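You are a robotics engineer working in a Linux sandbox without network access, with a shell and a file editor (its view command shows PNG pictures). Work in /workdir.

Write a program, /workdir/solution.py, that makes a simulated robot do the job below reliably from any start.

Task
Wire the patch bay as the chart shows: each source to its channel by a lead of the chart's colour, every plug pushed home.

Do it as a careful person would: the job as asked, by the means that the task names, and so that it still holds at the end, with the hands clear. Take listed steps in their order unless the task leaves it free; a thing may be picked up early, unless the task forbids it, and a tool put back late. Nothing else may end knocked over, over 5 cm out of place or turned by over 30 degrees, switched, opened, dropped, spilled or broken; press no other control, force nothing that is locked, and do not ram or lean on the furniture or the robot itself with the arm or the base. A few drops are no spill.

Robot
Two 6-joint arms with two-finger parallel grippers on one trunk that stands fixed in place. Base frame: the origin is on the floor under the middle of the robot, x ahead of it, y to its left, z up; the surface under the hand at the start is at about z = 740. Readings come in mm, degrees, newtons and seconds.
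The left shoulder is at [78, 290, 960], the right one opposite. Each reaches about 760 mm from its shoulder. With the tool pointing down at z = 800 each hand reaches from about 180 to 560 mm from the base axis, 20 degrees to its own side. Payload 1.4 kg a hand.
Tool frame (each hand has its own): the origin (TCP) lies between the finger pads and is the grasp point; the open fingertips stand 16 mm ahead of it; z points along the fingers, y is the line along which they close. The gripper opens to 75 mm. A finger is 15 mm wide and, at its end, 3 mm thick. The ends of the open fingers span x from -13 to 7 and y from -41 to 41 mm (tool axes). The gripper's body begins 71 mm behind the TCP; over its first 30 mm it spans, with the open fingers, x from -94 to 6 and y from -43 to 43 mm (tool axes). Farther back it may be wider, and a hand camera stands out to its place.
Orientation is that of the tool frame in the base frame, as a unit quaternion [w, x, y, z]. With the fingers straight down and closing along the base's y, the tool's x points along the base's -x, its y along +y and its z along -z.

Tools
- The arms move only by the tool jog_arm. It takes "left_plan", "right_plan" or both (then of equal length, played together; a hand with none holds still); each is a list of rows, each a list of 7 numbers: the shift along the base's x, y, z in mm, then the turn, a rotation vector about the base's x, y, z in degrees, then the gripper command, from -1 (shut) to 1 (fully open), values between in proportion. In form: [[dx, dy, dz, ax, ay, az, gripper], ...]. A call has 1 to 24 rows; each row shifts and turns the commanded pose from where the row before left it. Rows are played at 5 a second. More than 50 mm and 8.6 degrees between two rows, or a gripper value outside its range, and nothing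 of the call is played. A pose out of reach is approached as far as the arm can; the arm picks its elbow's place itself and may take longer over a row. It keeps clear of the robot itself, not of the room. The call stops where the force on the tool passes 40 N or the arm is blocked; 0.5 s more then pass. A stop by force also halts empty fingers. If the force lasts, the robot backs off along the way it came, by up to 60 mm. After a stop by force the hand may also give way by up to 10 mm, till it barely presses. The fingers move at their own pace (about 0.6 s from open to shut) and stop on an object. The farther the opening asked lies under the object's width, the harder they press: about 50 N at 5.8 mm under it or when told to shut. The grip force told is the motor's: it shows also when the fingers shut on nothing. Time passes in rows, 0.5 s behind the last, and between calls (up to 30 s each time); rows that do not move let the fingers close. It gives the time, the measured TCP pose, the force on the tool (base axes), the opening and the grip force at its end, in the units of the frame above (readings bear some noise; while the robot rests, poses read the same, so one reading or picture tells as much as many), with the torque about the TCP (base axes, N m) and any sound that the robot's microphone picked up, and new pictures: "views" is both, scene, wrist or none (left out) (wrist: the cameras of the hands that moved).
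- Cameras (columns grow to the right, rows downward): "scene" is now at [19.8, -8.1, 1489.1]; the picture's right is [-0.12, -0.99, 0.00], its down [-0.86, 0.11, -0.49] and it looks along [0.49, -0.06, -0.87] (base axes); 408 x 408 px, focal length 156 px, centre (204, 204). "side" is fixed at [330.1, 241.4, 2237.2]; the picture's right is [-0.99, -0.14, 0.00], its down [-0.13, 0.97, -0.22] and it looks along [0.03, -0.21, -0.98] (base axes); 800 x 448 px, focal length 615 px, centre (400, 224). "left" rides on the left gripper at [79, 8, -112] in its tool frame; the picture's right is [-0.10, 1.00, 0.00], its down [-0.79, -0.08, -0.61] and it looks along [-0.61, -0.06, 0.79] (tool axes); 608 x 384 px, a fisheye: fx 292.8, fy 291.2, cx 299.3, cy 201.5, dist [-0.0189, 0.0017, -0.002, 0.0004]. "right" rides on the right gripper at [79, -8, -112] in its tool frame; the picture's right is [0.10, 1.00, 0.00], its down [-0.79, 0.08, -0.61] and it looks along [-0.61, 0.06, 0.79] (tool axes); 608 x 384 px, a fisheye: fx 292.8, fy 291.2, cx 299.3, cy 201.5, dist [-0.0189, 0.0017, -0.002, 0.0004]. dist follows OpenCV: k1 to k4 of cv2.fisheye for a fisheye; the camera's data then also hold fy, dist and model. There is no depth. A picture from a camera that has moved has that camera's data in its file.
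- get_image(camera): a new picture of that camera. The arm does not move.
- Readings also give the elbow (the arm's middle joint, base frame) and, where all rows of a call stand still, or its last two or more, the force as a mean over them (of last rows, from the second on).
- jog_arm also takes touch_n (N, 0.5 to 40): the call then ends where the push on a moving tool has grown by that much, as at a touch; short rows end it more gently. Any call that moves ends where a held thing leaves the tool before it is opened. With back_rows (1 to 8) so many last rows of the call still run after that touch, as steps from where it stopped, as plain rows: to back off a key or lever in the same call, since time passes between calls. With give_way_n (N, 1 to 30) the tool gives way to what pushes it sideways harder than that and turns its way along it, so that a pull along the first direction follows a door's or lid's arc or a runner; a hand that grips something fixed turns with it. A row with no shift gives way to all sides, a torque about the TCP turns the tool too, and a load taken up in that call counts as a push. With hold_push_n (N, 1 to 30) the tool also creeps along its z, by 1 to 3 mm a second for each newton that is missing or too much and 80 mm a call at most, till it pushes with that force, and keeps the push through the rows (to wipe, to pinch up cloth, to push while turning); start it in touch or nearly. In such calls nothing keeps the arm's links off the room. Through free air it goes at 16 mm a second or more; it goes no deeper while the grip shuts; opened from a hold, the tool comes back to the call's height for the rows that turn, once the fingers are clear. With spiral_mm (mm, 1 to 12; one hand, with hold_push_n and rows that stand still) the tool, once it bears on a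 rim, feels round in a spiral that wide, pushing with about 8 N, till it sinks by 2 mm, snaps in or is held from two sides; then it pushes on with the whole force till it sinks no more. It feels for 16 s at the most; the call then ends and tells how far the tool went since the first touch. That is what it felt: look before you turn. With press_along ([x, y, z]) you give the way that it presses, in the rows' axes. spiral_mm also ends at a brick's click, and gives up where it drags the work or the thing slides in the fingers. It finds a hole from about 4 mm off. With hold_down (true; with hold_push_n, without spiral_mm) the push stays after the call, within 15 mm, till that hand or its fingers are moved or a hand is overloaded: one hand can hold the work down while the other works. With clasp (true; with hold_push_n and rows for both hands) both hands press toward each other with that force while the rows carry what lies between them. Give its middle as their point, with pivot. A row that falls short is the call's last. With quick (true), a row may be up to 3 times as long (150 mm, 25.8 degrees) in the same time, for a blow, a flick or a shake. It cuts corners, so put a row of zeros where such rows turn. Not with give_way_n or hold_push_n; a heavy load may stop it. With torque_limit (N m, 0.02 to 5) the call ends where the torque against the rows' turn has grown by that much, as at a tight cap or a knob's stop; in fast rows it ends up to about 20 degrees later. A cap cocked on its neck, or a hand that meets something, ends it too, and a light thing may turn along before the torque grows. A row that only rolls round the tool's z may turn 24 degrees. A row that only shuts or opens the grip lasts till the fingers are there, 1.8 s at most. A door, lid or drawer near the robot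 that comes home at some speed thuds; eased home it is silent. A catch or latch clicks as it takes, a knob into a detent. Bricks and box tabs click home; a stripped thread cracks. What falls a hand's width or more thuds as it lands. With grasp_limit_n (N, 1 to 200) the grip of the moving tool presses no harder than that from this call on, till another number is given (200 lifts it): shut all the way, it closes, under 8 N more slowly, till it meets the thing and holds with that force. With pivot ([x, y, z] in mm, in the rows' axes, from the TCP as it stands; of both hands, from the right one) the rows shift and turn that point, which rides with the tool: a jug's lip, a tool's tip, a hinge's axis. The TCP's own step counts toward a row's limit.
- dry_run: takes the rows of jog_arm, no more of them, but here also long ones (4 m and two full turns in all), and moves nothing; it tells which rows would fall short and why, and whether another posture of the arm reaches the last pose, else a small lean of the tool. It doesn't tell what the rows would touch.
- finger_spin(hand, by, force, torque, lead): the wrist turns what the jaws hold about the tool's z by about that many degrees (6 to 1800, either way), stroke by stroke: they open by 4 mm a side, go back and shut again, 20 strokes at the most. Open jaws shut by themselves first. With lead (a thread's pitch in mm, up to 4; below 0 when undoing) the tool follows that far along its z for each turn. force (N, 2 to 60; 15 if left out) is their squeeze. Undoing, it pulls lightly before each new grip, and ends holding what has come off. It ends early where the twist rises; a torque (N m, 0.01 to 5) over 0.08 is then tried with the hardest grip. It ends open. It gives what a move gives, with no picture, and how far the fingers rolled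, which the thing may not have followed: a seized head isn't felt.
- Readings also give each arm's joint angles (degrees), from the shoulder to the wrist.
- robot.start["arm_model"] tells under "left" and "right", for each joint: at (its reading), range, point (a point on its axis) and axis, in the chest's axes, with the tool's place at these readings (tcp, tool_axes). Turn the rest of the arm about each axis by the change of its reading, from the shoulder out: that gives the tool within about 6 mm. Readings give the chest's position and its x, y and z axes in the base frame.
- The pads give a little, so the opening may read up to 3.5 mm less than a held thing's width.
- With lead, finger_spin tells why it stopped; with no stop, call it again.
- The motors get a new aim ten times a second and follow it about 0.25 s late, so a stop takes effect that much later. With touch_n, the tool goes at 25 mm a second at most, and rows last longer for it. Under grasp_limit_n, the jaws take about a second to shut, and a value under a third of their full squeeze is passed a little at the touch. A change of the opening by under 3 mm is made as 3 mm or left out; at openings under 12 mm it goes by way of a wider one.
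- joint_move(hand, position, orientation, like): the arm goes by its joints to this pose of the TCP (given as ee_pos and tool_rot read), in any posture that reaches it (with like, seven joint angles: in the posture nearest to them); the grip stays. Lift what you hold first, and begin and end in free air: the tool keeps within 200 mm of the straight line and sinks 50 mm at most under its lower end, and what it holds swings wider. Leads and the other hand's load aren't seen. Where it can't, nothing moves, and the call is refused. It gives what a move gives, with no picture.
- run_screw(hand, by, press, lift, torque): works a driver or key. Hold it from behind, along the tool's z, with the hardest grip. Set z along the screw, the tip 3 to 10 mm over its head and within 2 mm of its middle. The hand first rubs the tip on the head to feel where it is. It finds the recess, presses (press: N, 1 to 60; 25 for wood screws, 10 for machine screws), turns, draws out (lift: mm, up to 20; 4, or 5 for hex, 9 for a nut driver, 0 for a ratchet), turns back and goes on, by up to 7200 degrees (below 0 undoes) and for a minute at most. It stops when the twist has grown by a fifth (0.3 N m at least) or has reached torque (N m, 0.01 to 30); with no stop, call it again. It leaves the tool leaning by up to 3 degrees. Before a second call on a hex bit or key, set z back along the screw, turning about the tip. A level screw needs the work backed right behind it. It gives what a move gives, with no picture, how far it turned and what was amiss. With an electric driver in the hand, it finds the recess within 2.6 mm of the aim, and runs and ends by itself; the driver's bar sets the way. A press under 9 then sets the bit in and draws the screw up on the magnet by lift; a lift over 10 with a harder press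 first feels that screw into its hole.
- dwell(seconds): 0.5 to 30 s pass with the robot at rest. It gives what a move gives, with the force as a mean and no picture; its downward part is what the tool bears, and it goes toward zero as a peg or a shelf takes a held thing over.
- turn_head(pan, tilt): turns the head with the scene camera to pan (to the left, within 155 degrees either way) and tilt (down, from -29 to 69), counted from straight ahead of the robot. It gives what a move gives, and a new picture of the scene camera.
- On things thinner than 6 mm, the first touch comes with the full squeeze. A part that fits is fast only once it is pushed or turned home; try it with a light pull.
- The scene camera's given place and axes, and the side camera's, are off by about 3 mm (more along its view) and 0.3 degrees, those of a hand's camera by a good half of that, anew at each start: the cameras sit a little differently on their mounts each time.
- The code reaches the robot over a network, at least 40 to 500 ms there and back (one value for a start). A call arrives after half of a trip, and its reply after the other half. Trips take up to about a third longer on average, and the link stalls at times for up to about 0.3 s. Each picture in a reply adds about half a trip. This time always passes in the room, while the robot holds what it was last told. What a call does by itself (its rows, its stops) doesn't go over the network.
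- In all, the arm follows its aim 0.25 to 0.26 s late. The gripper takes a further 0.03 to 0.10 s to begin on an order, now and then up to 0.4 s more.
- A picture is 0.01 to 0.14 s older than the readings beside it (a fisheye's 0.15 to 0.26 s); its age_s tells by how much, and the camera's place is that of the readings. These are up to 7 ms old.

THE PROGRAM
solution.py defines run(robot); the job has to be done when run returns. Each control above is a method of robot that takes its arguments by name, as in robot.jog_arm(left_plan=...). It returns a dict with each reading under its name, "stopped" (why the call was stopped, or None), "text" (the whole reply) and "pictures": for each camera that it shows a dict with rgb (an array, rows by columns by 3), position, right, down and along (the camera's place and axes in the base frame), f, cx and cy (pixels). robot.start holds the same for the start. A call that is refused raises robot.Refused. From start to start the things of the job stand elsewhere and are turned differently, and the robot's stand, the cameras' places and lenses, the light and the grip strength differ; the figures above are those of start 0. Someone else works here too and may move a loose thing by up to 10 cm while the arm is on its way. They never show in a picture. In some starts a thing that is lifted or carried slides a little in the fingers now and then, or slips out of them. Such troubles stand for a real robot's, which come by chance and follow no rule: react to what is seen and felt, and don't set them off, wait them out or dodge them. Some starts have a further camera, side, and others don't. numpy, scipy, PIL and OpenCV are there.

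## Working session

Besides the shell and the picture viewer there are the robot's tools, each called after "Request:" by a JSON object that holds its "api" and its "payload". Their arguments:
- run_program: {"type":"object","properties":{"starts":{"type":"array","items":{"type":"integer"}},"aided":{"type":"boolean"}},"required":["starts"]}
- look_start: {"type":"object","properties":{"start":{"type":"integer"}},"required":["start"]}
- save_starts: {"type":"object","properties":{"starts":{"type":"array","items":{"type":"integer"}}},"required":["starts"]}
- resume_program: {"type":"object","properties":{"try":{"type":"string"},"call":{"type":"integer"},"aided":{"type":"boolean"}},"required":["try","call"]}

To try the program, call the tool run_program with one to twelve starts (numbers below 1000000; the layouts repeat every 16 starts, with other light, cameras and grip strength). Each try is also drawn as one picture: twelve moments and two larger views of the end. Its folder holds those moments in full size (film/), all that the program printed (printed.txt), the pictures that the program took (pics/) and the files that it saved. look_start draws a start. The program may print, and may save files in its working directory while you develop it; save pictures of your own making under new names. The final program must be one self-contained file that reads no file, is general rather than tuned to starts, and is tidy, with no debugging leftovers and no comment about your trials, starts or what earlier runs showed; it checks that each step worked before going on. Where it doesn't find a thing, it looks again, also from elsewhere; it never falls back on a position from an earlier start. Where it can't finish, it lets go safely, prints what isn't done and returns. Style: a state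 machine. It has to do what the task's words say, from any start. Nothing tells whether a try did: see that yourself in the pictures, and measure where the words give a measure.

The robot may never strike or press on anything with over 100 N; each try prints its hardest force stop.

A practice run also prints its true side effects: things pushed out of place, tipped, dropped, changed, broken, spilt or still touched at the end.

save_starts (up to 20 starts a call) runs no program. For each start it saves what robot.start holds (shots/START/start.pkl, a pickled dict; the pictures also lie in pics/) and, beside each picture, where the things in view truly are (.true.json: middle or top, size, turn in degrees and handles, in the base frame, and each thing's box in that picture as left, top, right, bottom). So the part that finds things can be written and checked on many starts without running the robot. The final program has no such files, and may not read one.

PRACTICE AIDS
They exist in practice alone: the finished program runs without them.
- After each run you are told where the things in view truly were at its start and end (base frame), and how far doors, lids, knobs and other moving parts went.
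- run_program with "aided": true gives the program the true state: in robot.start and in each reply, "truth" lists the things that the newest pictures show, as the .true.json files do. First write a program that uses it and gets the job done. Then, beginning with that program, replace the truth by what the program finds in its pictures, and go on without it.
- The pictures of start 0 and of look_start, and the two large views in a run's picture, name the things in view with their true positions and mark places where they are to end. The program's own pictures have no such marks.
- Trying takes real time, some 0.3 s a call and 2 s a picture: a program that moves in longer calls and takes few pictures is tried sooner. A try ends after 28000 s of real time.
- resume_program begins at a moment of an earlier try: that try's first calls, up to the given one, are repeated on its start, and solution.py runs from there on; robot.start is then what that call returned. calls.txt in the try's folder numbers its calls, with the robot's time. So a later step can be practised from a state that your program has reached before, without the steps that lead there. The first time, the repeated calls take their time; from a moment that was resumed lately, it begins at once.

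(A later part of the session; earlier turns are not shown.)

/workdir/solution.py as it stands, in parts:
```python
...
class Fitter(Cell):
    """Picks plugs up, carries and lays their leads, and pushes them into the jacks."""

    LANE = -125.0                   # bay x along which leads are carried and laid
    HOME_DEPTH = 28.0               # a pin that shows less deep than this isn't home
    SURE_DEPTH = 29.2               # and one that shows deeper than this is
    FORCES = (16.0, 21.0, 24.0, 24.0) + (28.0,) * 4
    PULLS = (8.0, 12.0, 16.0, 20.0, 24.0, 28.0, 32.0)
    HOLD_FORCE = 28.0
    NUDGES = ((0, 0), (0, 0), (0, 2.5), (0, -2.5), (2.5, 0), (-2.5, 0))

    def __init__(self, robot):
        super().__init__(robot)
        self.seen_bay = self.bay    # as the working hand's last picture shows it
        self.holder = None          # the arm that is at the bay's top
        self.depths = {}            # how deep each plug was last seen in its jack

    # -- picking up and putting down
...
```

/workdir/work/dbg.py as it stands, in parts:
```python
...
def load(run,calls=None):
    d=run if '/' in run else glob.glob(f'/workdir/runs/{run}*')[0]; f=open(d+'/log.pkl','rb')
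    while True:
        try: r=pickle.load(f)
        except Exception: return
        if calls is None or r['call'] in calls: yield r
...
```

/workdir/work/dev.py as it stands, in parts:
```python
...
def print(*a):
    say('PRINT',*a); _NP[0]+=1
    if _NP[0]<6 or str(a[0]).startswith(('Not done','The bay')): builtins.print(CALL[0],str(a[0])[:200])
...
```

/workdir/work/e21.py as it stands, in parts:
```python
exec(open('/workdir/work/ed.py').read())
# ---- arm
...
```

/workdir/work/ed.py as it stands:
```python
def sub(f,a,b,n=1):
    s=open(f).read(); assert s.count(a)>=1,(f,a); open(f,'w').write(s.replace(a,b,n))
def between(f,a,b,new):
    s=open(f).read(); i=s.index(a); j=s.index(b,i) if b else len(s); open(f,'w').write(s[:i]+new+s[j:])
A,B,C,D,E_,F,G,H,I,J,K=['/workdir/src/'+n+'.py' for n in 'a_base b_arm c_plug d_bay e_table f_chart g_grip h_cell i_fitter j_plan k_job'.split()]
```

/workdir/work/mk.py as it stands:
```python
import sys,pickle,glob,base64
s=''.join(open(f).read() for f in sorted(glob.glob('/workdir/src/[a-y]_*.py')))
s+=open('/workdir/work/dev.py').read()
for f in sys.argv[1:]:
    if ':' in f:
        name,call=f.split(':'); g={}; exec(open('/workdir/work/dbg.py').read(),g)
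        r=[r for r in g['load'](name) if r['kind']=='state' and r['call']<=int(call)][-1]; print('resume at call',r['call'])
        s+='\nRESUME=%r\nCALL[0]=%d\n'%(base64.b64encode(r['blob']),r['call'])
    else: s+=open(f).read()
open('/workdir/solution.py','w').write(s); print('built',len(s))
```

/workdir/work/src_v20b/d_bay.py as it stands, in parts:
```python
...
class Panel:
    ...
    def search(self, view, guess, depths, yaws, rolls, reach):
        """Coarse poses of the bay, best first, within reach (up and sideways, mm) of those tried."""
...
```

```bash
cd /workdir; python3 work/sum.py 021 | cut -c1-600; awk '/unplug_state/{f=1} f' runs/021_start7/out.txt | head -62 | cut -c1-210
```

```text
== 021_start7 !!260:FIND_MATE: the other plug of the lead in channel 9 doesn't show!! mateNONE UNPLUG s31 
  [288] L9r+0 (-117,-240,-89)g0,20>(-90,-376,-62) e11 s21/31/31 D30 mate(-116,-295,-55) [331] U8r+0 (-116,-295,-55) e3 s27/32/31 D30 CAPPED !!361:Not done: source 1 lacks its red plug; channel 2 lacks its red plug; source 3 lacks its red plug; channel 1 la!! END t=1032 real=1900
[260 756s] STATE unplug_state
[261 761s]   l step_aside/travel/move/follow [ 298.9  479.8 1005.9] [14.8 14.6  0.1] lag [-0.5  1.2 -1.6  1.  -1.  -0.8] F [-2.7, -3.3, -2.8] w 0.0   
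[262 764s]   r view_jack/travel/move/follow [ 354.3 -190.4  902.4] [-3.4 42.3 -0.2] lag [ 0.   0.4  1.  -0.8  0.4  0.7] F [0.3, -0.59, 2.41] w 21.0 PIC  
[263 767s]   r unplug_state/regrip/move/follow [ 417.6 -200.2  838.1] [-1.7 41.1 -0.1] lag [-0.3  0.8 -1.2 -1.  -0.7 -0.9] F [-4.7, -0.7, 0.3] w 23.9   
[264 770s]   r unplug_state/regrip/settle [ 422.5 -200.3  810. ] [-2.  41.7 -0.1] lag [-0.2  0.5  0.8 -0.7  0.6  0.8] F [0.23, 0.61, 2.91] w 23.9 PIC  
[265 773s]   r unplug_state/regrip/settle [ 421.2 -199.7  782.8] [-1.4 41.5 -0.1] lag [-0.2  0.7  0.6 -0.5 -0.5 -0.5] F [-1.1, 0.3, 3.3] w 23.9   
[266 774s]   r unplug_state/regrip/grip [ 421.6 -199.9  782.9] [-1.5 41.7 -0. ] lag [-0.2  0.6  0.5 -0.3 -0.6 -0.6] F [-1.59, 1.05, 3.14] w 12.7 PIC  
[266 774s] TIP 17 [31.4  0.8  0. ] held [ 4.2 -0.1  0.4] pitch 0.2 yaw -1.7 q 0.76 dir [ 1.8 -0.1] bay [469.4 -26.1 789.7] -4.2
[267 779s]   l pull/hold_bay/move/follow [512.4 -86.1 893.6] [-68.6  40.4   0.4] lag [ 0.3  1.6 -1.3  1.1  0.9  0.7] F [-7.7, 5.7, -1.7] w 0.0   
[268 781s]   l pull/hold_bay/move/follow [513.3 -86.7 857.4] [-67.9  40.7   0.6] lag [ 0.3  2.3  0.6 -0.7 -1.3  0.3] F [-2.3, 1.5, 2.9] w 0.0   
[269 783s]   l unplug_state/pull/hold_bay/press [506.4 -91.4 850.8] [-67.   40.9  -2.1] lag [ 0.1  8.8  5.3 12.6  4.7 -0.6] F [2.2, -1.3, 22.4] w 0.0   
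[270 786s]   r unplug_state/pull/press [ 420.8 -197.7  783.3] [-3.1 42.8  1.3] lag [ 0.4 -0.7  0.9  7.2 -1.7 -0.5] F [6.4, 0.4, -0.2] w 12.5   
[271 790s]   r unplug_state/pull/press [ 413.6 -196.8  782.3] [-3.4 42.7  1.4] lag [ 0.7 -0.5  1.4  9.3 -2.4 -0.3] F [8.1, 0.9, -0.6] w 12.5   
[272 794s]   r unplug_state/pull/press [ 395.5 -196.2  783.1] [-3.  41.6  0.4] lag [ 0.3  1.1  0.9  9.7 -3.6 -0.1] F [2.2, -0.6, 2.3] w 12.5   
[273 796s]   r unplug_state/pull/let_go_bay/relax [ 397.5 -196.5  784. ] [-3.6 41.9  0.4] lag [ 0.1  0.   0.3  0.2 -0.5 -0.2] F [0.3, 0.7, 0.7] w 12.5   
[274 797s]   r unplug_state/pull/let_go_bay/relax [ 396.9 -196.7  783.5] [-2.2 41.8 -0. ] lag [ 0.1  0.  -0.1  0.2  0.   0.1] F [-0.5, 0.2, -0.5] w 12.5   
[275 798s]   l unplug_state/pull/let_go_bay/relax [513.1 -90.4 860.4] [-67.4  41.9   0.1] lag [ 0.2  0.9 -0.1  1.  -0.  -0. ] F [-2.4, 2.5, 5.0] w 0.0   
[276 799s]   l unplug_state/pull/let_go_bay/relax [510.9 -88.5 858.4] [-67.8  41.1  -0.2] lag [ 0.1 -0.1  0.3 -0.2  0.1  0.1] F [0.5, 0.2, 3.3] w 0.0   
[277 804s]   l pull/let_go_bay/move/follow [ 298.8  480.8 1004.2] [15.  14.8  0.5] lag [-0.6  1.4 -2.3  1.8  0.5 -0.8] F [-2.5, -3.9, -2.5] w 0.0   
[278 807s]   r unplug_state/back_off/follow [ 366.8 -195.1  841.2] [-2.4 41.7 -0.1] lag [ 0.3 -1.5 -1.1  1.1  0.5  0.6] F [0.6, -1.3, -3.1] w 12.5   
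[278 807s] STATE shift_state
[279 812s]   r shift_state/carry/move/follow [ 383.1   -9.2 1181.1] [42.4 54.6  0.1] lag [ 0.5  0.9 -2.3  1.4 -0.3 -0.5] F [-3.6, -3.0, -6.4] w 12.5   
[280 817s]   r shift_state/carry/move/follow [ 387.1  116.7 1103.4] [52.  54.7 -0.1] lag [ 0.4  1.1  0.6 -1.2 -0.6 -0.5] F [0.53, 0.08, 1.99] w 12.5   
[281 821s]   r shift_state/lay/move/follow [362.  -48.1 941.7] [ 7.1 49.8  0.3] lag [-0.4 -1.3  0.9  1.   0.9  1. ] F [2.0, 3.5, -0.2] w 12.5   
[282 825s]   r shift_state/lay/move/follow [ 328.3 -239.5  800.7] [-62.   42.    0.4] lag [ 0.1  0.7  0.3 -0.1 -0.7  1.2] F [0.1, 0.5, 2.0] w 12.5   
[283 827s]   r shift_state/put_down/move/follow [ 323.7 -239.4  756.2] [-62.1  41.9  -0.6] lag [ 0.4  1.3  0.6 -2.  -0.6  0.5] F [0.5, -0.1, 7.3] w 12.5   
[284 828s]   r shift_state/put_down [ 325.6 -236.9  755.5] [-62.9  41.6   0.8] lag [ 0.   0.1 -0.1  0.1 -0.1  0. ] F [-0.2, 1.1, 2.7] w 12.5   
[285 830s]   r shift_state/put_down/grip [ 330.7 -235.1  756.5] [-62.9  42.    2.2] lag [-0.   0.2 -0.1  0.9 -0.3  0. ] F [0.41, 0.02, 0.63] w 26.5   
[286 831s]   r shift_state/put_down/follow [ 328.  -238.1  801.9] [-62.3  42.    0.5] lag [-0.1 -1.  -0.7  0.7 -0.7 -0.9] F [-0.8, 0.3, -2.4] w 26.5   
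[287 835s]   r look_from/travel/move/follow [ 351.  -115.4  927.4] [-0.  -9.7  0. ] lag [ 0.5  1.1 -1.   0.6 -0.6 -0.5] F [-5.52, -2.84, -1.48] w 0.0 PIC  
[287 835s] LEADS b(567,-347,93)/(527,-350,93) r(546,311,-96)/(512,320,-94) y(417,287,-117)/(454,272,-113) y(743,272,-72)/(703,260,-72) y(355,642,-82) r(640,-299,128)/(607,-319,130) y(323,26,106)/(333,-255,-93)
[288 839s]   r look_from/travel/move/follow [ 364.  -258.2  923.9] [-0.5 -9.5 -0.3] lag [ 0.1 -1.2  0.5 -0.1  0.4 -0.6] F [5.31, 0.68, 0.45] w 0.0 PIC  
[288 839s] LEADS b(567,-347,93)/(527,-350,93) r(546,311,-96)/(512,320,-94) y(417,287,-117)/(454,272,-113) y(743,272,-72)/(703,260,-72) y(355,642,-82) r(640,-299,128)/(607,-319,130) y(323,26,106)/(333,-255,-93)
[288 839s] STATE plan_state
[288 839s] MOVE L9r+0 right yellow  from (-117,-240,-89) grip (42.0, 0, 20) cost 0.8 land (-90,-376,-62) cpu 1.2
[288 839s] STATE pick_state
[289 846s]   r pick_state/travel/move/follow [ 332.2 -246.4  800.4] [-74.3  41.7   1.2] lag [-0.1  0.4  0.8 -0.8  0.9 -0. ] F [0.3, -0.19, 1.86] w 36.0 PIC  
[290 849s]   r pick_state/pick/shut_at/settle [ 324.3 -245.1  767.8] [-73.1  41.8  -0. ] lag [-0.3  0.6  0.5 -0.5  0.9 -0.8] F [-0.7, 0.6, 2.8] w 36.0   
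[291 850s]   r pick/shut_at/move/follow [ 324.8 -245.9  755. ] [-73.   41.9  -0.5] lag [-0.2  1.1  0.8 -1.8  1.  -0.9] F [-2.3, 2.7, 5.1] w 35.8   
[292 851s]   r pick_state/pick/shut_at/press [ 325.5 -247.6  755.9] [-72.7  42.6  -0.6] lag [-0.3  0.9  0.7 -1.  -0.1 -0.6] F [-1.4, 0.9, 5.4] w 35.8   
[293 853s]   r pick_state/pick/shut_at/grip [ 327.3 -248.1  756.4] [-72.7  43.2  -0.2] lag [-0.3  0.8  0.7 -0.8 -0.3 -0.7] F [-1.2, 0.01, 4.7] w 12.6 PIC  
[293 853s] BOTTOM [ 0.   0.2 -0.6] pitch -0.0 yaw -1.0 q 0.80 slid 0.5
[294 855s]   r pick_state/pick/follow [ 328.4 -256.1  797.6] [-72.8  42.4  -0.3] lag [-0.3 -1.5 -0.7  0.6 -0.9 -0.8] F [-0.64, 0.85, -2.93] w 12.5 PIC  
[294 855s] PICKED yellow [ 329.3 -257.6  744.3] -93 (42.0, 0, 20) w 12.5 [ 0.7  0.3 -0.6] pitch 0.1 yaw -0.2 q 0.84 bite 6.4
[294 855s] STATE carry_state
[295 859s]   r carry_state/carry/move/follow [ 387.5 -115.8 1142.9] [15.1 54.1  0.3] lag [-0.1  1.  -1.4  1.5 -1.7 -1.7] F [-3.5, -1.3, -4.3] w 12.5   
[296 863s]   r carry_state/carry/move/follow [ 410.9 -425.3 1133.6] [-19.   52.8  -0.2] lag [ 0.2 -1.  -0.2 -2.1 -0.3 -0.5] F [3.3, 0.4, 1.9] w 12.5   
[297 868s]   r carry_state/carry/move/follow [ 418.6 -458.1 1102. ] [-24.   54.5  -0.2] lag [-0.2  0.4  0.6 -1.   0.4  0.7] F [-0.07, 0.3, 1.61] w 12.5   
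[298 873s]   r carry_state/lay/move/follow [ 364.5 -193.3  885.6] [-3.6 41.9 -0.4] lag [ 0.3  0.3  0.8 -0.8  0.5  0.8] F [0.42, -0.46, 2.17] w 12.5 PIC  
[298 873s] STATE enter_state
[299 877s]   r enter_state/enter/move/follow [ 370.3 -197.6  782.8] [-1.5 41.2 -0.2] lag [-0.2  0.6  0.7 -1.  -0.5 -0.7] F [0.05, 1.09, 2.74] w 12.5 PIC  
[300 880s]   r enter_state/enter/settle [ 389.2 -197.7  783.6] [-4.2 42.1 -0.1] lag [-0.3  0.8 -0.9  0.7 -0.7 -0.7] F [-3.64, -0.54, 1.36] w 12.5 PIC  
[300 880s] TIP 17 [-9.  -2.5 -1.2] held [-3.6  0.   0.5] pitch -0.1 yaw -0.3 q 0.85 dir [ 0.2 -1.2] bay [470.7 -25.2 793.4] -4.6
[301 883s]   r enter_state/enter/settle [ 393.8 -196.6  783.7] [-4.4 42.9 -0.1] lag [-0.2  0.6 -0.9  0.9 -0.7 -0.6] F [-3.49, -0.39, 0.95] w 12.5 PIC  
[301 883s] TIP 17 [-4.7 -0.9 -0.3] held [-3.6 -0.   0.6] pitch 0.1 yaw -0.2 q 0.86 dir [0.1 0.4] bay [471.1 -25.4 793.4] -4.6
[302 884s]   r enter_state/enter [ 400.1 -196.4  783. ] [-4.1 42.6 -0.2] lag [-0.5  0.8 -1.3  0.8 -0.7 -0.7] F [-8.1, -1.6, 5.9] w 12.5   
[303 886s]   r enter_state/enter/press [ 397.4 -195.2  781.6] [-3.1 40.5 -0.6] lag [-1.3  0.8 -2.7 -7.5  0.8 -0.6] F [-17.67, 0.2, 9.08] w 12.5 PIC  
[303 886s] TIP 17 [ 1.6 -0.6 -1.6] held [-3.4 -0.   0.5] pitch 0.3 yaw -0.4 q 0.86 dir [ 1.  -1.4] bay [467.  -22.9 791.8] -4.1
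[304 888s]   r enter_state/enter/relax [ 397.2 -197.   781.2] [-1.8 40.6 -2.2] lag [-0.2 -0.  -0.1 -0.2  0.1  0.1] F [-3.9, -0.4, 3.6] w 12.5   
[305 889s]   r enter_state/enter/relax [ 397.2 -196.7  781.2] [-2.5 40.5 -1.8] lag [-0.1  0.   0.1 -0.2 -0.  -0.1] F [-3.1, -0.1, 3.2] w 12.5   
[306 892s]   r enter_state/enter/settle [ 390.9 -192.6  782.6] [-3.9 41.4  0.2] lag [-0.4  0.6 -0.8  0.8 -0.8 -1. ] F [-3.61, -0.62, 1.32] w 12.5 PIC  
[306 892s] TIP 17 [-7.4  2.5 -2.8] held [-3.3 -0.1  0.5] pitch 0.5 yaw -0.5 q 0.85 dir [ 0.3 -1.3] bay [470.9 -24.9 793.9] -4.7
```

View /workdir/runs/021_start7/film.png

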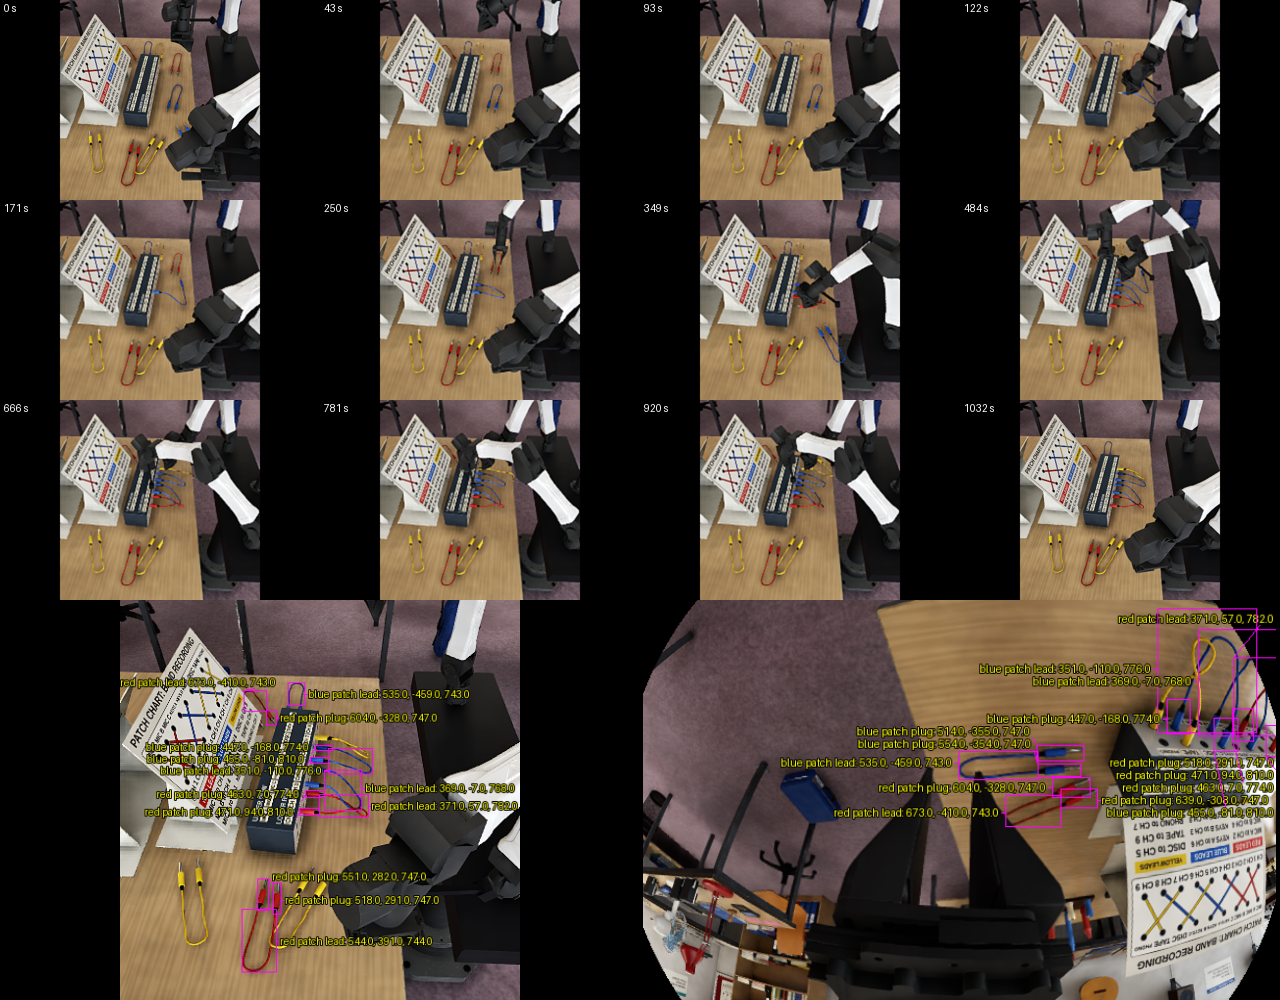

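```bash
cd /workdir && grep -E '^\[(30[6-9]|31[0-7]) ' runs/021_start7/out.txt | cut -c1-190; cat > work/t58.py <<'E'
import re,glob,sys,numpy as np
np.set_printoptions(precision=1,suppress=True,linewidth=200)
rows=[]
for d in sorted(sum([glob.glob('/workdir/runs/%s_*'%r) for r in sys.argv[1:]],[])):
    prev=None; last=None; move=None; poses={}
    for l in open(d+'/out.txt'):
        m=re.match(r'\[(\d+) \d+s\] +(\S+) (.*)',l)
        if not m: continue
        if m[2]=='MOVE': move=m[3].split()[0]
        if m[2] in 'lr': last=m[3].split()[0]; poses[last.split('/')[-1]]=np.array(re.search(r'\[([^\]]*)\]',m[3])[1].split(),float)
        if m[2]=='TIP':
            t=np.array(re.search(r'\[([^\]]*)\]',m[3])[1].split(),float)
            if last.endswith('enter/press'): rows.append((d[-7:].strip('_t'),m[1],move,prev,t,poses['enter']-poses['settle'],poses['press']-poses['settle']))
            prev=t
bad=[r for r in rows if r[4][0]<7.5 or np.hypot(*r[4][1:])>2.5]
print(len(rows),len(bad))
for r in bad: print(*r)
good=[r for r in rows if not any(r is b for b in bad)]
print('good: aim',np.mean([r[3] for r in good],0),np.std([r[3] for r in good],0),'adv',np.mean([r[5] for r in good],0),np.std([r[5] for r in good],0),'tip',np.mean([r[4] for r in good],0))
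for col in '123456789':
  for h in 'lr':
    g=[r for r in rows if r[2][1]==col and r[2][2]==h]
    if g: print(col,h,len(g),'adv',np.mean([r[5] for r in g],0),np.std([r[5] for r in g],0))
E
python3 work/t58.py 020 021
```

```text
[306 892s]   r enter_state/enter/settle [ 390.9 -192.6  782.6] [-3.9 41.4  0.2] lag [-0.4  0.6 -0.8  0.8 -0.8 -1. ] F [-3.61, -0.62, 1.32] w 12.5 PIC  
[306 892s] TIP 17 [-7.4  2.5 -2.8] held [-3.3 -0.1  0.5] pitch 0.5 yaw -0.5 q 0.85 dir [ 0.3 -1.3] bay [470.9 -24.9 793.9] -4.7
[307 894s]   r enter_state/enter/settle [ 393.1 -195.8  784.8] [-3.9 41.8  0. ] lag [-0.1  0.7 -0.6  0.4 -0.4 -0.7] F [-3.46, -0.36, 1.48] w 12.5 PIC  
[307 894s] TIP 17 [-3.6 -0.5  0.2] held [-2.1  0.   0.2] pitch 0.8 yaw -0.7 q 0.85 dir [-0.1  0.2] bay [470.4 -24.9 793.6] -4.5
[308 896s]   r enter_state/enter [ 401.1 -196.3  784.1] [-4.  41.9  0.1] lag [-0.2  0.6 -0.8  0.7 -0.5 -0.9] F [-4.7, 0.2, 1.4] w 12.5   
[309 898s]   r enter_state/enter/press [ 398.4 -195.3  782.4] [-2.6 40.2 -0.4] lag [-1.2  0.8 -2.9 -7.1  1.2 -0.4] F [-17.02, 0.04, 8.44] w 12.5 PIC  
[309 898s] TIP 17 [ 4.1 -0.4 -1. ] held [-2.  -0.   0.2] pitch 0.9 yaw -0.6 q 0.83 dir [ 1.1 -1.2] bay [466.4 -22.7 791.4] -3.9
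[310 900s]   r enter_state/enter/relax [ 397.7 -197.2  781.9] [-2.2 40.  -1.3] lag [-0.1  0.   0.  -0.4  0.1 -0.1] F [-3.7, 1.0, 4.8] w 12.5   
[311 901s]   r enter_state/enter/relax [ 398.3 -197.7  782. ] [-2.1 39.9 -1.5] lag [ 0.  -0.   0.1 -0.2  0.1 -0. ] F [-4.5, 0.6, 2.9] w 12.5   
[312 903s]   r enter_state/enter/settle [ 389.4 -194.7  783.8] [-3.4 41.  -0.1] lag [-0.2  0.3 -0.8  1.1 -0.6 -0.7] F [-3.71, -0.26, 1.3] w 12.5 PIC  
[312 903s] TIP 17 [-8.7  1.  -1.3] held [-2.9 -0.1  0.4] pitch 1.2 yaw -0.7 q 0.80 dir [ 0.9 -0.9] bay [470.9 -25.2 793.5] -4.6
[313 906s]   r enter_state/enter/settle [ 393.  -195.9  788.7] [-3.9 41.5  0.1] lag [-0.1  0.8 -0.8  0.7 -0.4 -0.6] F [-3.64, -0.81, 1.14] w 12.5 PIC  
[313 906s] TIP 17 [-3.9 -0.1  4. ] held [-2.1 -0.   0.2] pitch 1.5 yaw -0.6 q 0.84 dir [0.3 0.5] bay [470.8 -25.3 793.8] -4.6
[314 909s]   r enter_state/enter/settle [ 391.8 -196.1  786.4] [-4.1 41.2 -0.2] lag [-0.2  0.6 -0.9  0.9 -0.6 -0.6] F [-3.86, -0.66, 1.2] w 12.5 PIC  
[314 909s] TIP 17 [-5.6 -1.   1.4] held [-2.2 -0.1  0.3] pitch 1.4 yaw -0.6 q 0.83 dir [-0.1 -0.3] bay [471.3 -25.2 793.5] -4.7
[315 912s]   r enter_state/enter/settle [ 392.4 -194.8  787.7] [-4.1 40.9 -0. ] lag [-0.2  0.6 -0.4  0.2 -0.5 -0.8] F [-3.95, -0.57, 1.33] w 12.5 PIC  
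[315 912s] TIP 17 [-4.6  0.8  3.2] held [-2.9 -0.1  0.4] pitch 1.4 yaw -0.6 q 0.82 dir [-0.2 -0.2] bay [469.8 -25.4 792.5] -4.6
[316 914s]   r enter_state/enter [ 400.7 -196.7  786.2] [-4.3 40.7 -0.1] lag [-0.2  0.5 -0.6  0.2 -0.6 -0.9] F [-3.4, -0.5, 1.1] w 12.5   
[317 916s]   r enter_state/enter/press [ 405.7 -195.3  782.8] [-3.1 39.7  0.3] lag [-0.5 -0.4 -1.9 -6.   1.8 -0.4] F [-6.7, 0.13, -0.74] w 12.5 PIC  
[317 916s] TIP 17 [11.5  0.1  0.4] held [-2.8 -0.   0.4] pitch 1.3 yaw -0.5 q 0.84 dir [ 0.5 -0.9] bay [465.2 -22.7 790. ] -3.9
[317 916s] STATE seat_state
89 7
start11 210 L9r+0 [-5.5 -0.4  0.4] [ 1.  -0.6 -1.4] [ 7.2  1.3 -0.9] [ 6.4  0.3 -2. ]
start11 216 L9r+0 [-5.7  0.3 -0. ] [ 1.4  0.3 -0.5] [ 8.2 -1.3  0.1] [ 8.4 -2.3 -1.9]
start3 505 U3r+0 [-3.3  0.9  2.7] [2.3 1.3 4.6] [5.2 0.6 2.6] [ 3.2 -1.8  1.3]
start7 218 L9r+0 [-4.5 -0.1 -0.1] [-0.8 -0.4 -0.7] [ 3.8 -1.  -0.1] [ 1.2 -0.1 -2. ]
start7 224 L9r+0 [-5.7 -1.   0.1] [-0.7 -0.3 -0.3] [ 6.3  0.1 -0.2] [ 3.4  0.8 -1.4]
start7 303 L9r+0 [-4.7 -0.9 -0.3] [ 1.6 -0.6 -1.6] [ 6.3  0.2 -0.7] [ 3.6  1.4 -2.1]
start7 309 L9r+0 [-3.6 -0.5  0.2] [ 4.1 -0.4 -1. ] [ 8.  -0.5 -0.7] [ 5.3  0.5 -2.4]
good: aim [-4.9 -0.1  0.1] [1.2 0.6 0.7] adv [ 9.6 -0.4  0. ] [1.6 0.9 0.6] tip [14.1 -0.1  0.1]
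1 l 6 adv [10.3  0.4  0. ] [1.5 0.9 0.5]
1 r 2 adv [ 8.7 -0.7 -0.3] [1.7 0.2 0. ]
2 l 6 adv [10.3  0.2  0.4] [1.3 0.6 0.6]
2 r 3 adv [10.1 -1.1  0.1] [1.9 0.3 0.8]
3 l 2 adv [10.2  0.2  0.2] [0.9 0.9 0.2]
3 r 7 adv [ 8.8 -0.2  0.5] [1.8 0.5 1. ]
4 l 1 adv [9.4 0.2 0.4] [0. 0. 0.]
4 r 8 adv [ 8.9 -0.6 -0.1] [0.9 0.7 0.5]
5 l 3 adv [ 8.6 -0.5 -0. ] [0.5 0.4 0.2]
5 r 5 adv [ 9.9 -0.7  0.4] [1.  1.3 0.4]
6 l 4 adv [ 9.8 -0.4  0.2] [1.7 0.6 0.5]
6 r 6 adv [ 9.9 -0.4 -0. ] [0.6 0.9 0.9]
7 l 5 adv [9.2 0.1 0.1] [1.5 1.1 0.5]
7 r 5 adv [10.4 -0.7  0. ] [0.9 0.5 0.6]
8 l 2 adv [ 9.9 -0.3  0.2] [0.  0.2 0.2]
8 r 8 adv [ 9.7 -0.9 -0.4] [2.4 1.  0.7]
9 r 16 adv [ 7.9 -0.3 -0.2] [2.1 0.8 0.6]
```

```bash
cd /workdir && cat > work/t59.py <<'E'
exec(open('/workdir/work/dbg.py').read())
for r in load('021_start7',{360,359,358,357,356,355,354,353,352,351}):
    if r['kind']=='call' and r['truth']:
        t=r['truth']; t=t if isinstance(t,list) else t.get('things',t)
        print(r['call'],len(t),[(x['name'][:8]+x['name'][-4:],x.get('centre')) for x in t])
E
python3 work/t59.py | cut -c1-1300
```

```text
351 16 [('red patclead', [544.0, 391.0, 744.0]), ('red patcplug', [551.0, 282.0, 747.0]), ('red patcplug', [518.0, 291.0, 747.0]), ('red patclead', [371.0, 57.0, 782.0]), ('red patcplug', [471.0, 94.0, 810.0]), ('red patcplug', [463.0, 7.0, 774.0]), ('red patclead', [673.0, -410.0, 743.0]), ('red patcplug', [639.0, -308.0, 747.0]), ('red patcplug', [604.0, -328.0, 747.0]), ('blue patlead', [351.0, -110.0, 776.0]), ('blue patplug', [455.0, -81.0, 810.0]), ('blue patplug', [447.0, -168.0, 774.0]), ('blue patlead', [535.0, -459.0, 743.0]), ('blue patplug', [554.0, -354.0, 747.0]), ('blue patplug', [514.0, -355.0, 747.0]), ('blue patlead', [369.0, -7.0, 768.0])]
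352 16 [('red patclead', [544.0, 391.0, 744.0]), ('red patcplug', [551.0, 282.0, 747.0]), ('red patcplug', [518.0, 291.0, 747.0]), ('red patclead', [371.0, 57.0, 782.0]), ('red patcplug', [471.0, 94.0, 810.0]), ('red patcplug', [463.0, 7.0, 774.0]), ('red patclead', [673.0, -410.0, 743.0]), ('red patcplug', [639.0, -308.0, 747.0]), ('red patcplug', [604.0, -328.0, 747.0]), ('blue patlead', [351.0, -110.0, 776.0]), ('blue patplug', [455.0, -81.0, 810.0]), ('blue patplug', [447.0, -168.0, 774.0]), ('blue patlead', [535.0, -459.0, 743.0]), ('blue patplug', [554.0, -354.0, 747.0]), ('blue patplug', [514.0, -355.0, 747.0]), ('blue patlead', [369.0, -7.0, 768.0])]
353 16 [('red patclead', [544.0, 391.0, 744.0]), ('red patcplug', [551.0, 282.0, 747.0]), ('red patcplug', [518.0, 291.0, 747.0]), ('red patclead', [371.0, 57.0, 782.0]), ('red patcplug', [471.0, 94.0, 810.0]), ('red patcplug', [463.0, 7.0, 774.0]), ('red patclead', [673.0, -410.0, 743.0]), ('red patcplug', [639.0, -308.0, 747.0]), ('red patcplug', [604.0, -328.0, 747.0]), ('blue patlead', [351.0, -110.0, 776.0]), ('blue patplug', [455.0, -81.0, 810.0]), ('blue patplug', [447.0, -168.0, 774.0]), ('blue patlead', [535.0, -459.0, 743.0]), ('blue patplug', [554.0, -354.0, 747.0]), ('blue patplug', [514.0, -355.0, 747.0]), ('blue patlead', [369.0, -7.0, 768.0])]
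354 16 [('red patclead', [544.0, 391.0, 744.0]), ('red patcplug', [551.0, 282.0, 747.0]), ('red patcplug', [518.0, 291.0, 747.0]), ('red patclead', [371.0, 57.0, 782.0]), ('red patcplug', [471.0, 94.0, 810.0]), ('red patcplug', [463.0, 7.0, 774.0]), ('red patclead', [673.0, -410.0, 743.0]), ('red patcplug', [639.0, -308.0, 747.0]), ('red patcplug', [604.0, -328.0, 747.0]), ('blue patlead', [351.0, -110.0, 776.0]), ('blue patplug', [455.0, -81.0, 810.0]), ('blue patplug', [447.0, -168.0, 774.0]), ('blue patlead', [535.0, -459.0, 743.0]), ('blue patplug', [554.0, -354.0, 747.0]), ('blue patplug', [514.0, -355.0, 747.0]), ('blue patlead', [369.0, -7.0, 768.0])]
355 16 [('red patclead', [544.0, 391.0, 744.0]), ('red patcplug', [551.0, 282.0, 747.0]), ('red patcplug', [518.0, 291.0, 747.0]), ('red patclead', [371.0, 57.0, 782.0]), ('red patcplug', [471.0, 94.0, 810.0]), ('red patcplug', [463.0, 7.0, 774.0]), ('red patclead', [673.0, -410.0, 743.0]), ('red patcplug', [639.0, -308.0, 747.0]), ('red patcplug', [604.0, -328.0, 747.0]), ('blue patlead', [351.0, -110.0, 776.0]), ('blue patplug', [455.0, -81.0, 810.0]), ('blue patplug', [447.0, -168.0, 774.0]), ('blue patlead', [535.0, -459.0, 743.0]), ('blue patplug', [554.0, -354.0, 747.0]), ('blue patplug', [514.0, -355.0, 747.0]), ('blue patlead', [369.0, -7.0, 768.0])]
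356 16 [('red patclead', [544.0, 391.0, 744.0]), ('red patcplug', [551.0, 282.0, 747.0]), ('red patcplug', [518.0, 291.0, 747.0]), ('red patclead', [371.0, 57.0, 782.0]), ('red patcplug', [471.0, 94.0, 810.0]), ('red patcplug', [463.0, 7.0, 774.0]), ('red patclead', [673.0, -410.0, 743.0]), ('red patcplug', [639.0, -308.0, 747.0]), ('red patcplug', [604.0, -328.0, 747.0]), ('blue patlead', [351.0, -110.0, 776.0]), ('blue patplug', [455.0, -81.0, 810.0]), ('blue patplug', [447.0, -168.0, 774.0]), ('blue patlead', [535.0, -459.0, 743.0]), ('blue patplug', [554.0, -354.0, 747.0]), ('blue patplug', [514.0, -355.0, 747.0]), ('blue patlead', [369.0, -7.0, 768.0])]
357 16 [('red patclead', [544.0, 391.0, 744.0]), ('red patcplug', [551.0, 282.0, 747.0]), ('red patcplug', [518.0, 291.0, 747.0]), ('red patclead', [371.0, 57.0, 782.0]), ('red patcplug', [471.0, 94.0, 810.0]), ('red patcplug', [463.0, 7.0, 774.0]), ('red patclead', [673.0, -410.0, 743.0]), ('red patcplug', [639.0, -308.0, 747.0]), ('red patcplug', [604.0, -328.0, 747.0]), ('blue patlead', [351.0, -110.0, 776.0]), ('blue patplug', [455.0, -81.0, 810.0]), ('blue patplug', [447.0, -168.0, 774.0]), ('blue patlead', [535.0, -459.0, 743.0]), ('blue patplug', [554.0, -354.0, 747.0]), ('blue patplug', [514.0, -355.0, 747.0]), ('blue patlead', [369.0, -7.0, 768.0])]
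358 16 [('red patclead', [544.0, 391.0, 744.0]), ('red patcplug', [551.0, 282.0, 747.0]), ('red patcplug', [518.0, 291.0, 747.0]), ('red patclead', [371.0, 57.0, 782.0]), ('red patcplug', [471.0, 94.0, 810.0]), ('red patcplug', [463.0, 7.0, 774.0]), ('red patclead', [673.0, -410.0, 743.0]), ('red patcplug', [639.0, -308.0, 747.0]), ('red patcplug', [604.0, -328.0, 747.0]), ('blue patlead', [351.0, -110.0, 776.0]), ('blue patplug', [455.0, -81.0, 810.0]), ('blue patplug', [447.0, -168.0, 774.0]), ('blue patlead', [535.0, -459.0, 743.0]), ('blue patplug', [554.0, -354.0, 747.0]), ('blue patplug', [514.0, -355.0, 747.0]), ('blue patlead', [369.0, -7.0, 768.0])]
359 16 [('red patclead', [544.0, 391.0, 744.0]), ('red patcplug', [551.0, 282.0, 747.0]), ('red patcplug', [518.0, 291.0, 747.0]), ('red patclead', [371.0, 57.0, 782.0]), ('red patcplug', [471.0, 94.0, 810.0]), ('red patcplug', [463.0, 7.0, 774.0]), ('red patclead', [673.0, -410.0, 743.0]), ('red patcplug', [639.0, -308.0, 747.0]), ('red patcplug', [604.0, -328.0, 747.0]), ('blue patlead', [351.0, -110.0, 776.0]), ('blue patplug', [455.0, -81.0, 810.0]), ('blue patplug', [447.0, -168.0, 774.0]), ('blue patlead', [535.0, -459.0, 743.0]), ('blue patplug', [554.0, -354.0, 747.0]), ('blue patplug', [514.0, -355.0, 747.0]), ('blue patlead', [369.0, -7.0, 768.0])]
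360 16 [('red patclead', [544.0, 391.0, 744.0]), ('red patcplug', [551.0, 282.0, 747.0]), ('red patcplug', [518.0, 291.0, 747.0]), ('red patclead', [371.0, 57.0, 782.0]), ('red patcplug', [471.0, 94.0, 810.0]), ('red patcplug', [463.0, 7.0, 774.0]), ('red patclead', [673.0, -410.0, 743.0]), ('red patcplug', [639.0, -308.0, 747.0]), ('red patcplug', [604.0, -328.0, 747.0]), ('blue patlead', [351.0, -110.0, 776.0]), ('blue patplug', [455.0, -81.0, 810.0]), ('blue patplug', [447.0, -168.0, 774.0]), ('blue patlead', [535.0, -459.0, 743.0]), ('blue patplug', [554.0, -354.0, 747.0]), ('blue patplug', [514.0, -355.0, 747.0]), ('blue patlead', [369.0, -7.0, 768.0])]
```

```bash
cd /workdir && python3 - <<'E'
exec(open('/workdir/work/ed.py').read())
sub(I,"NUDGES = ((0, 0), (0, 0), (0, 2.5), (0, -2.5), (2.5, 0), (-2.5, 0))","NUDGES = ((0, 0.5), (0, 2.2), (0, -1), (2.2, 0.5), (-2.2, 0.5), (0, -2.5))      # aims at a jack: leftward and up")
E
python3 work/mk.py && tail -c 300 solution.py && cp -r src work/src_v22
```

```text
built 118431
=robot
        else: job=Job(robot)
        job.run(); say('END bay',job.bay.origin,job.seen_bay.origin,'setbacks',job.setbacks,'real',time.time()-_T0,'cpu',time.process_time(),time.ctime(_T0)); snapshot(job)
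    except Exception: say('CRASH',traceback.format_exc()[-1500:]); builtins.print('CRASH')
```

```bash
cd /workdir && ls && wc -l solution.py src/*.py work/dev.py && python3 -c "import ast;ast.parse(open('solution.py').read());print('ok')" && grep -n "RESUME\|^CAP" solution.py | head && ls runs | tail -5
```

```text
pics
runs
shots
solution.py
src
start0
work
  2291 solution.py
   194 src/a_base.py
   322 src/b_arm.py
   124 src/c_plug.py
   161 src/d_bay.py
   160 src/e_table.py
    51 src/f_chart.py
    91 src/g_grip.py
   151 src/h_cell.py
   312 src/i_fitter.py
   270 src/j_plan.py
   374 src/k_job.py
    81 work/dev.py
  4582 total
ok
2286:        if 'RESUME' in globals():
2287:            job=pickle.loads(zlib.decompress(base64.b64decode(RESUME)))
020_start12
020_start3
020_start5
020_start7
021_start7
```

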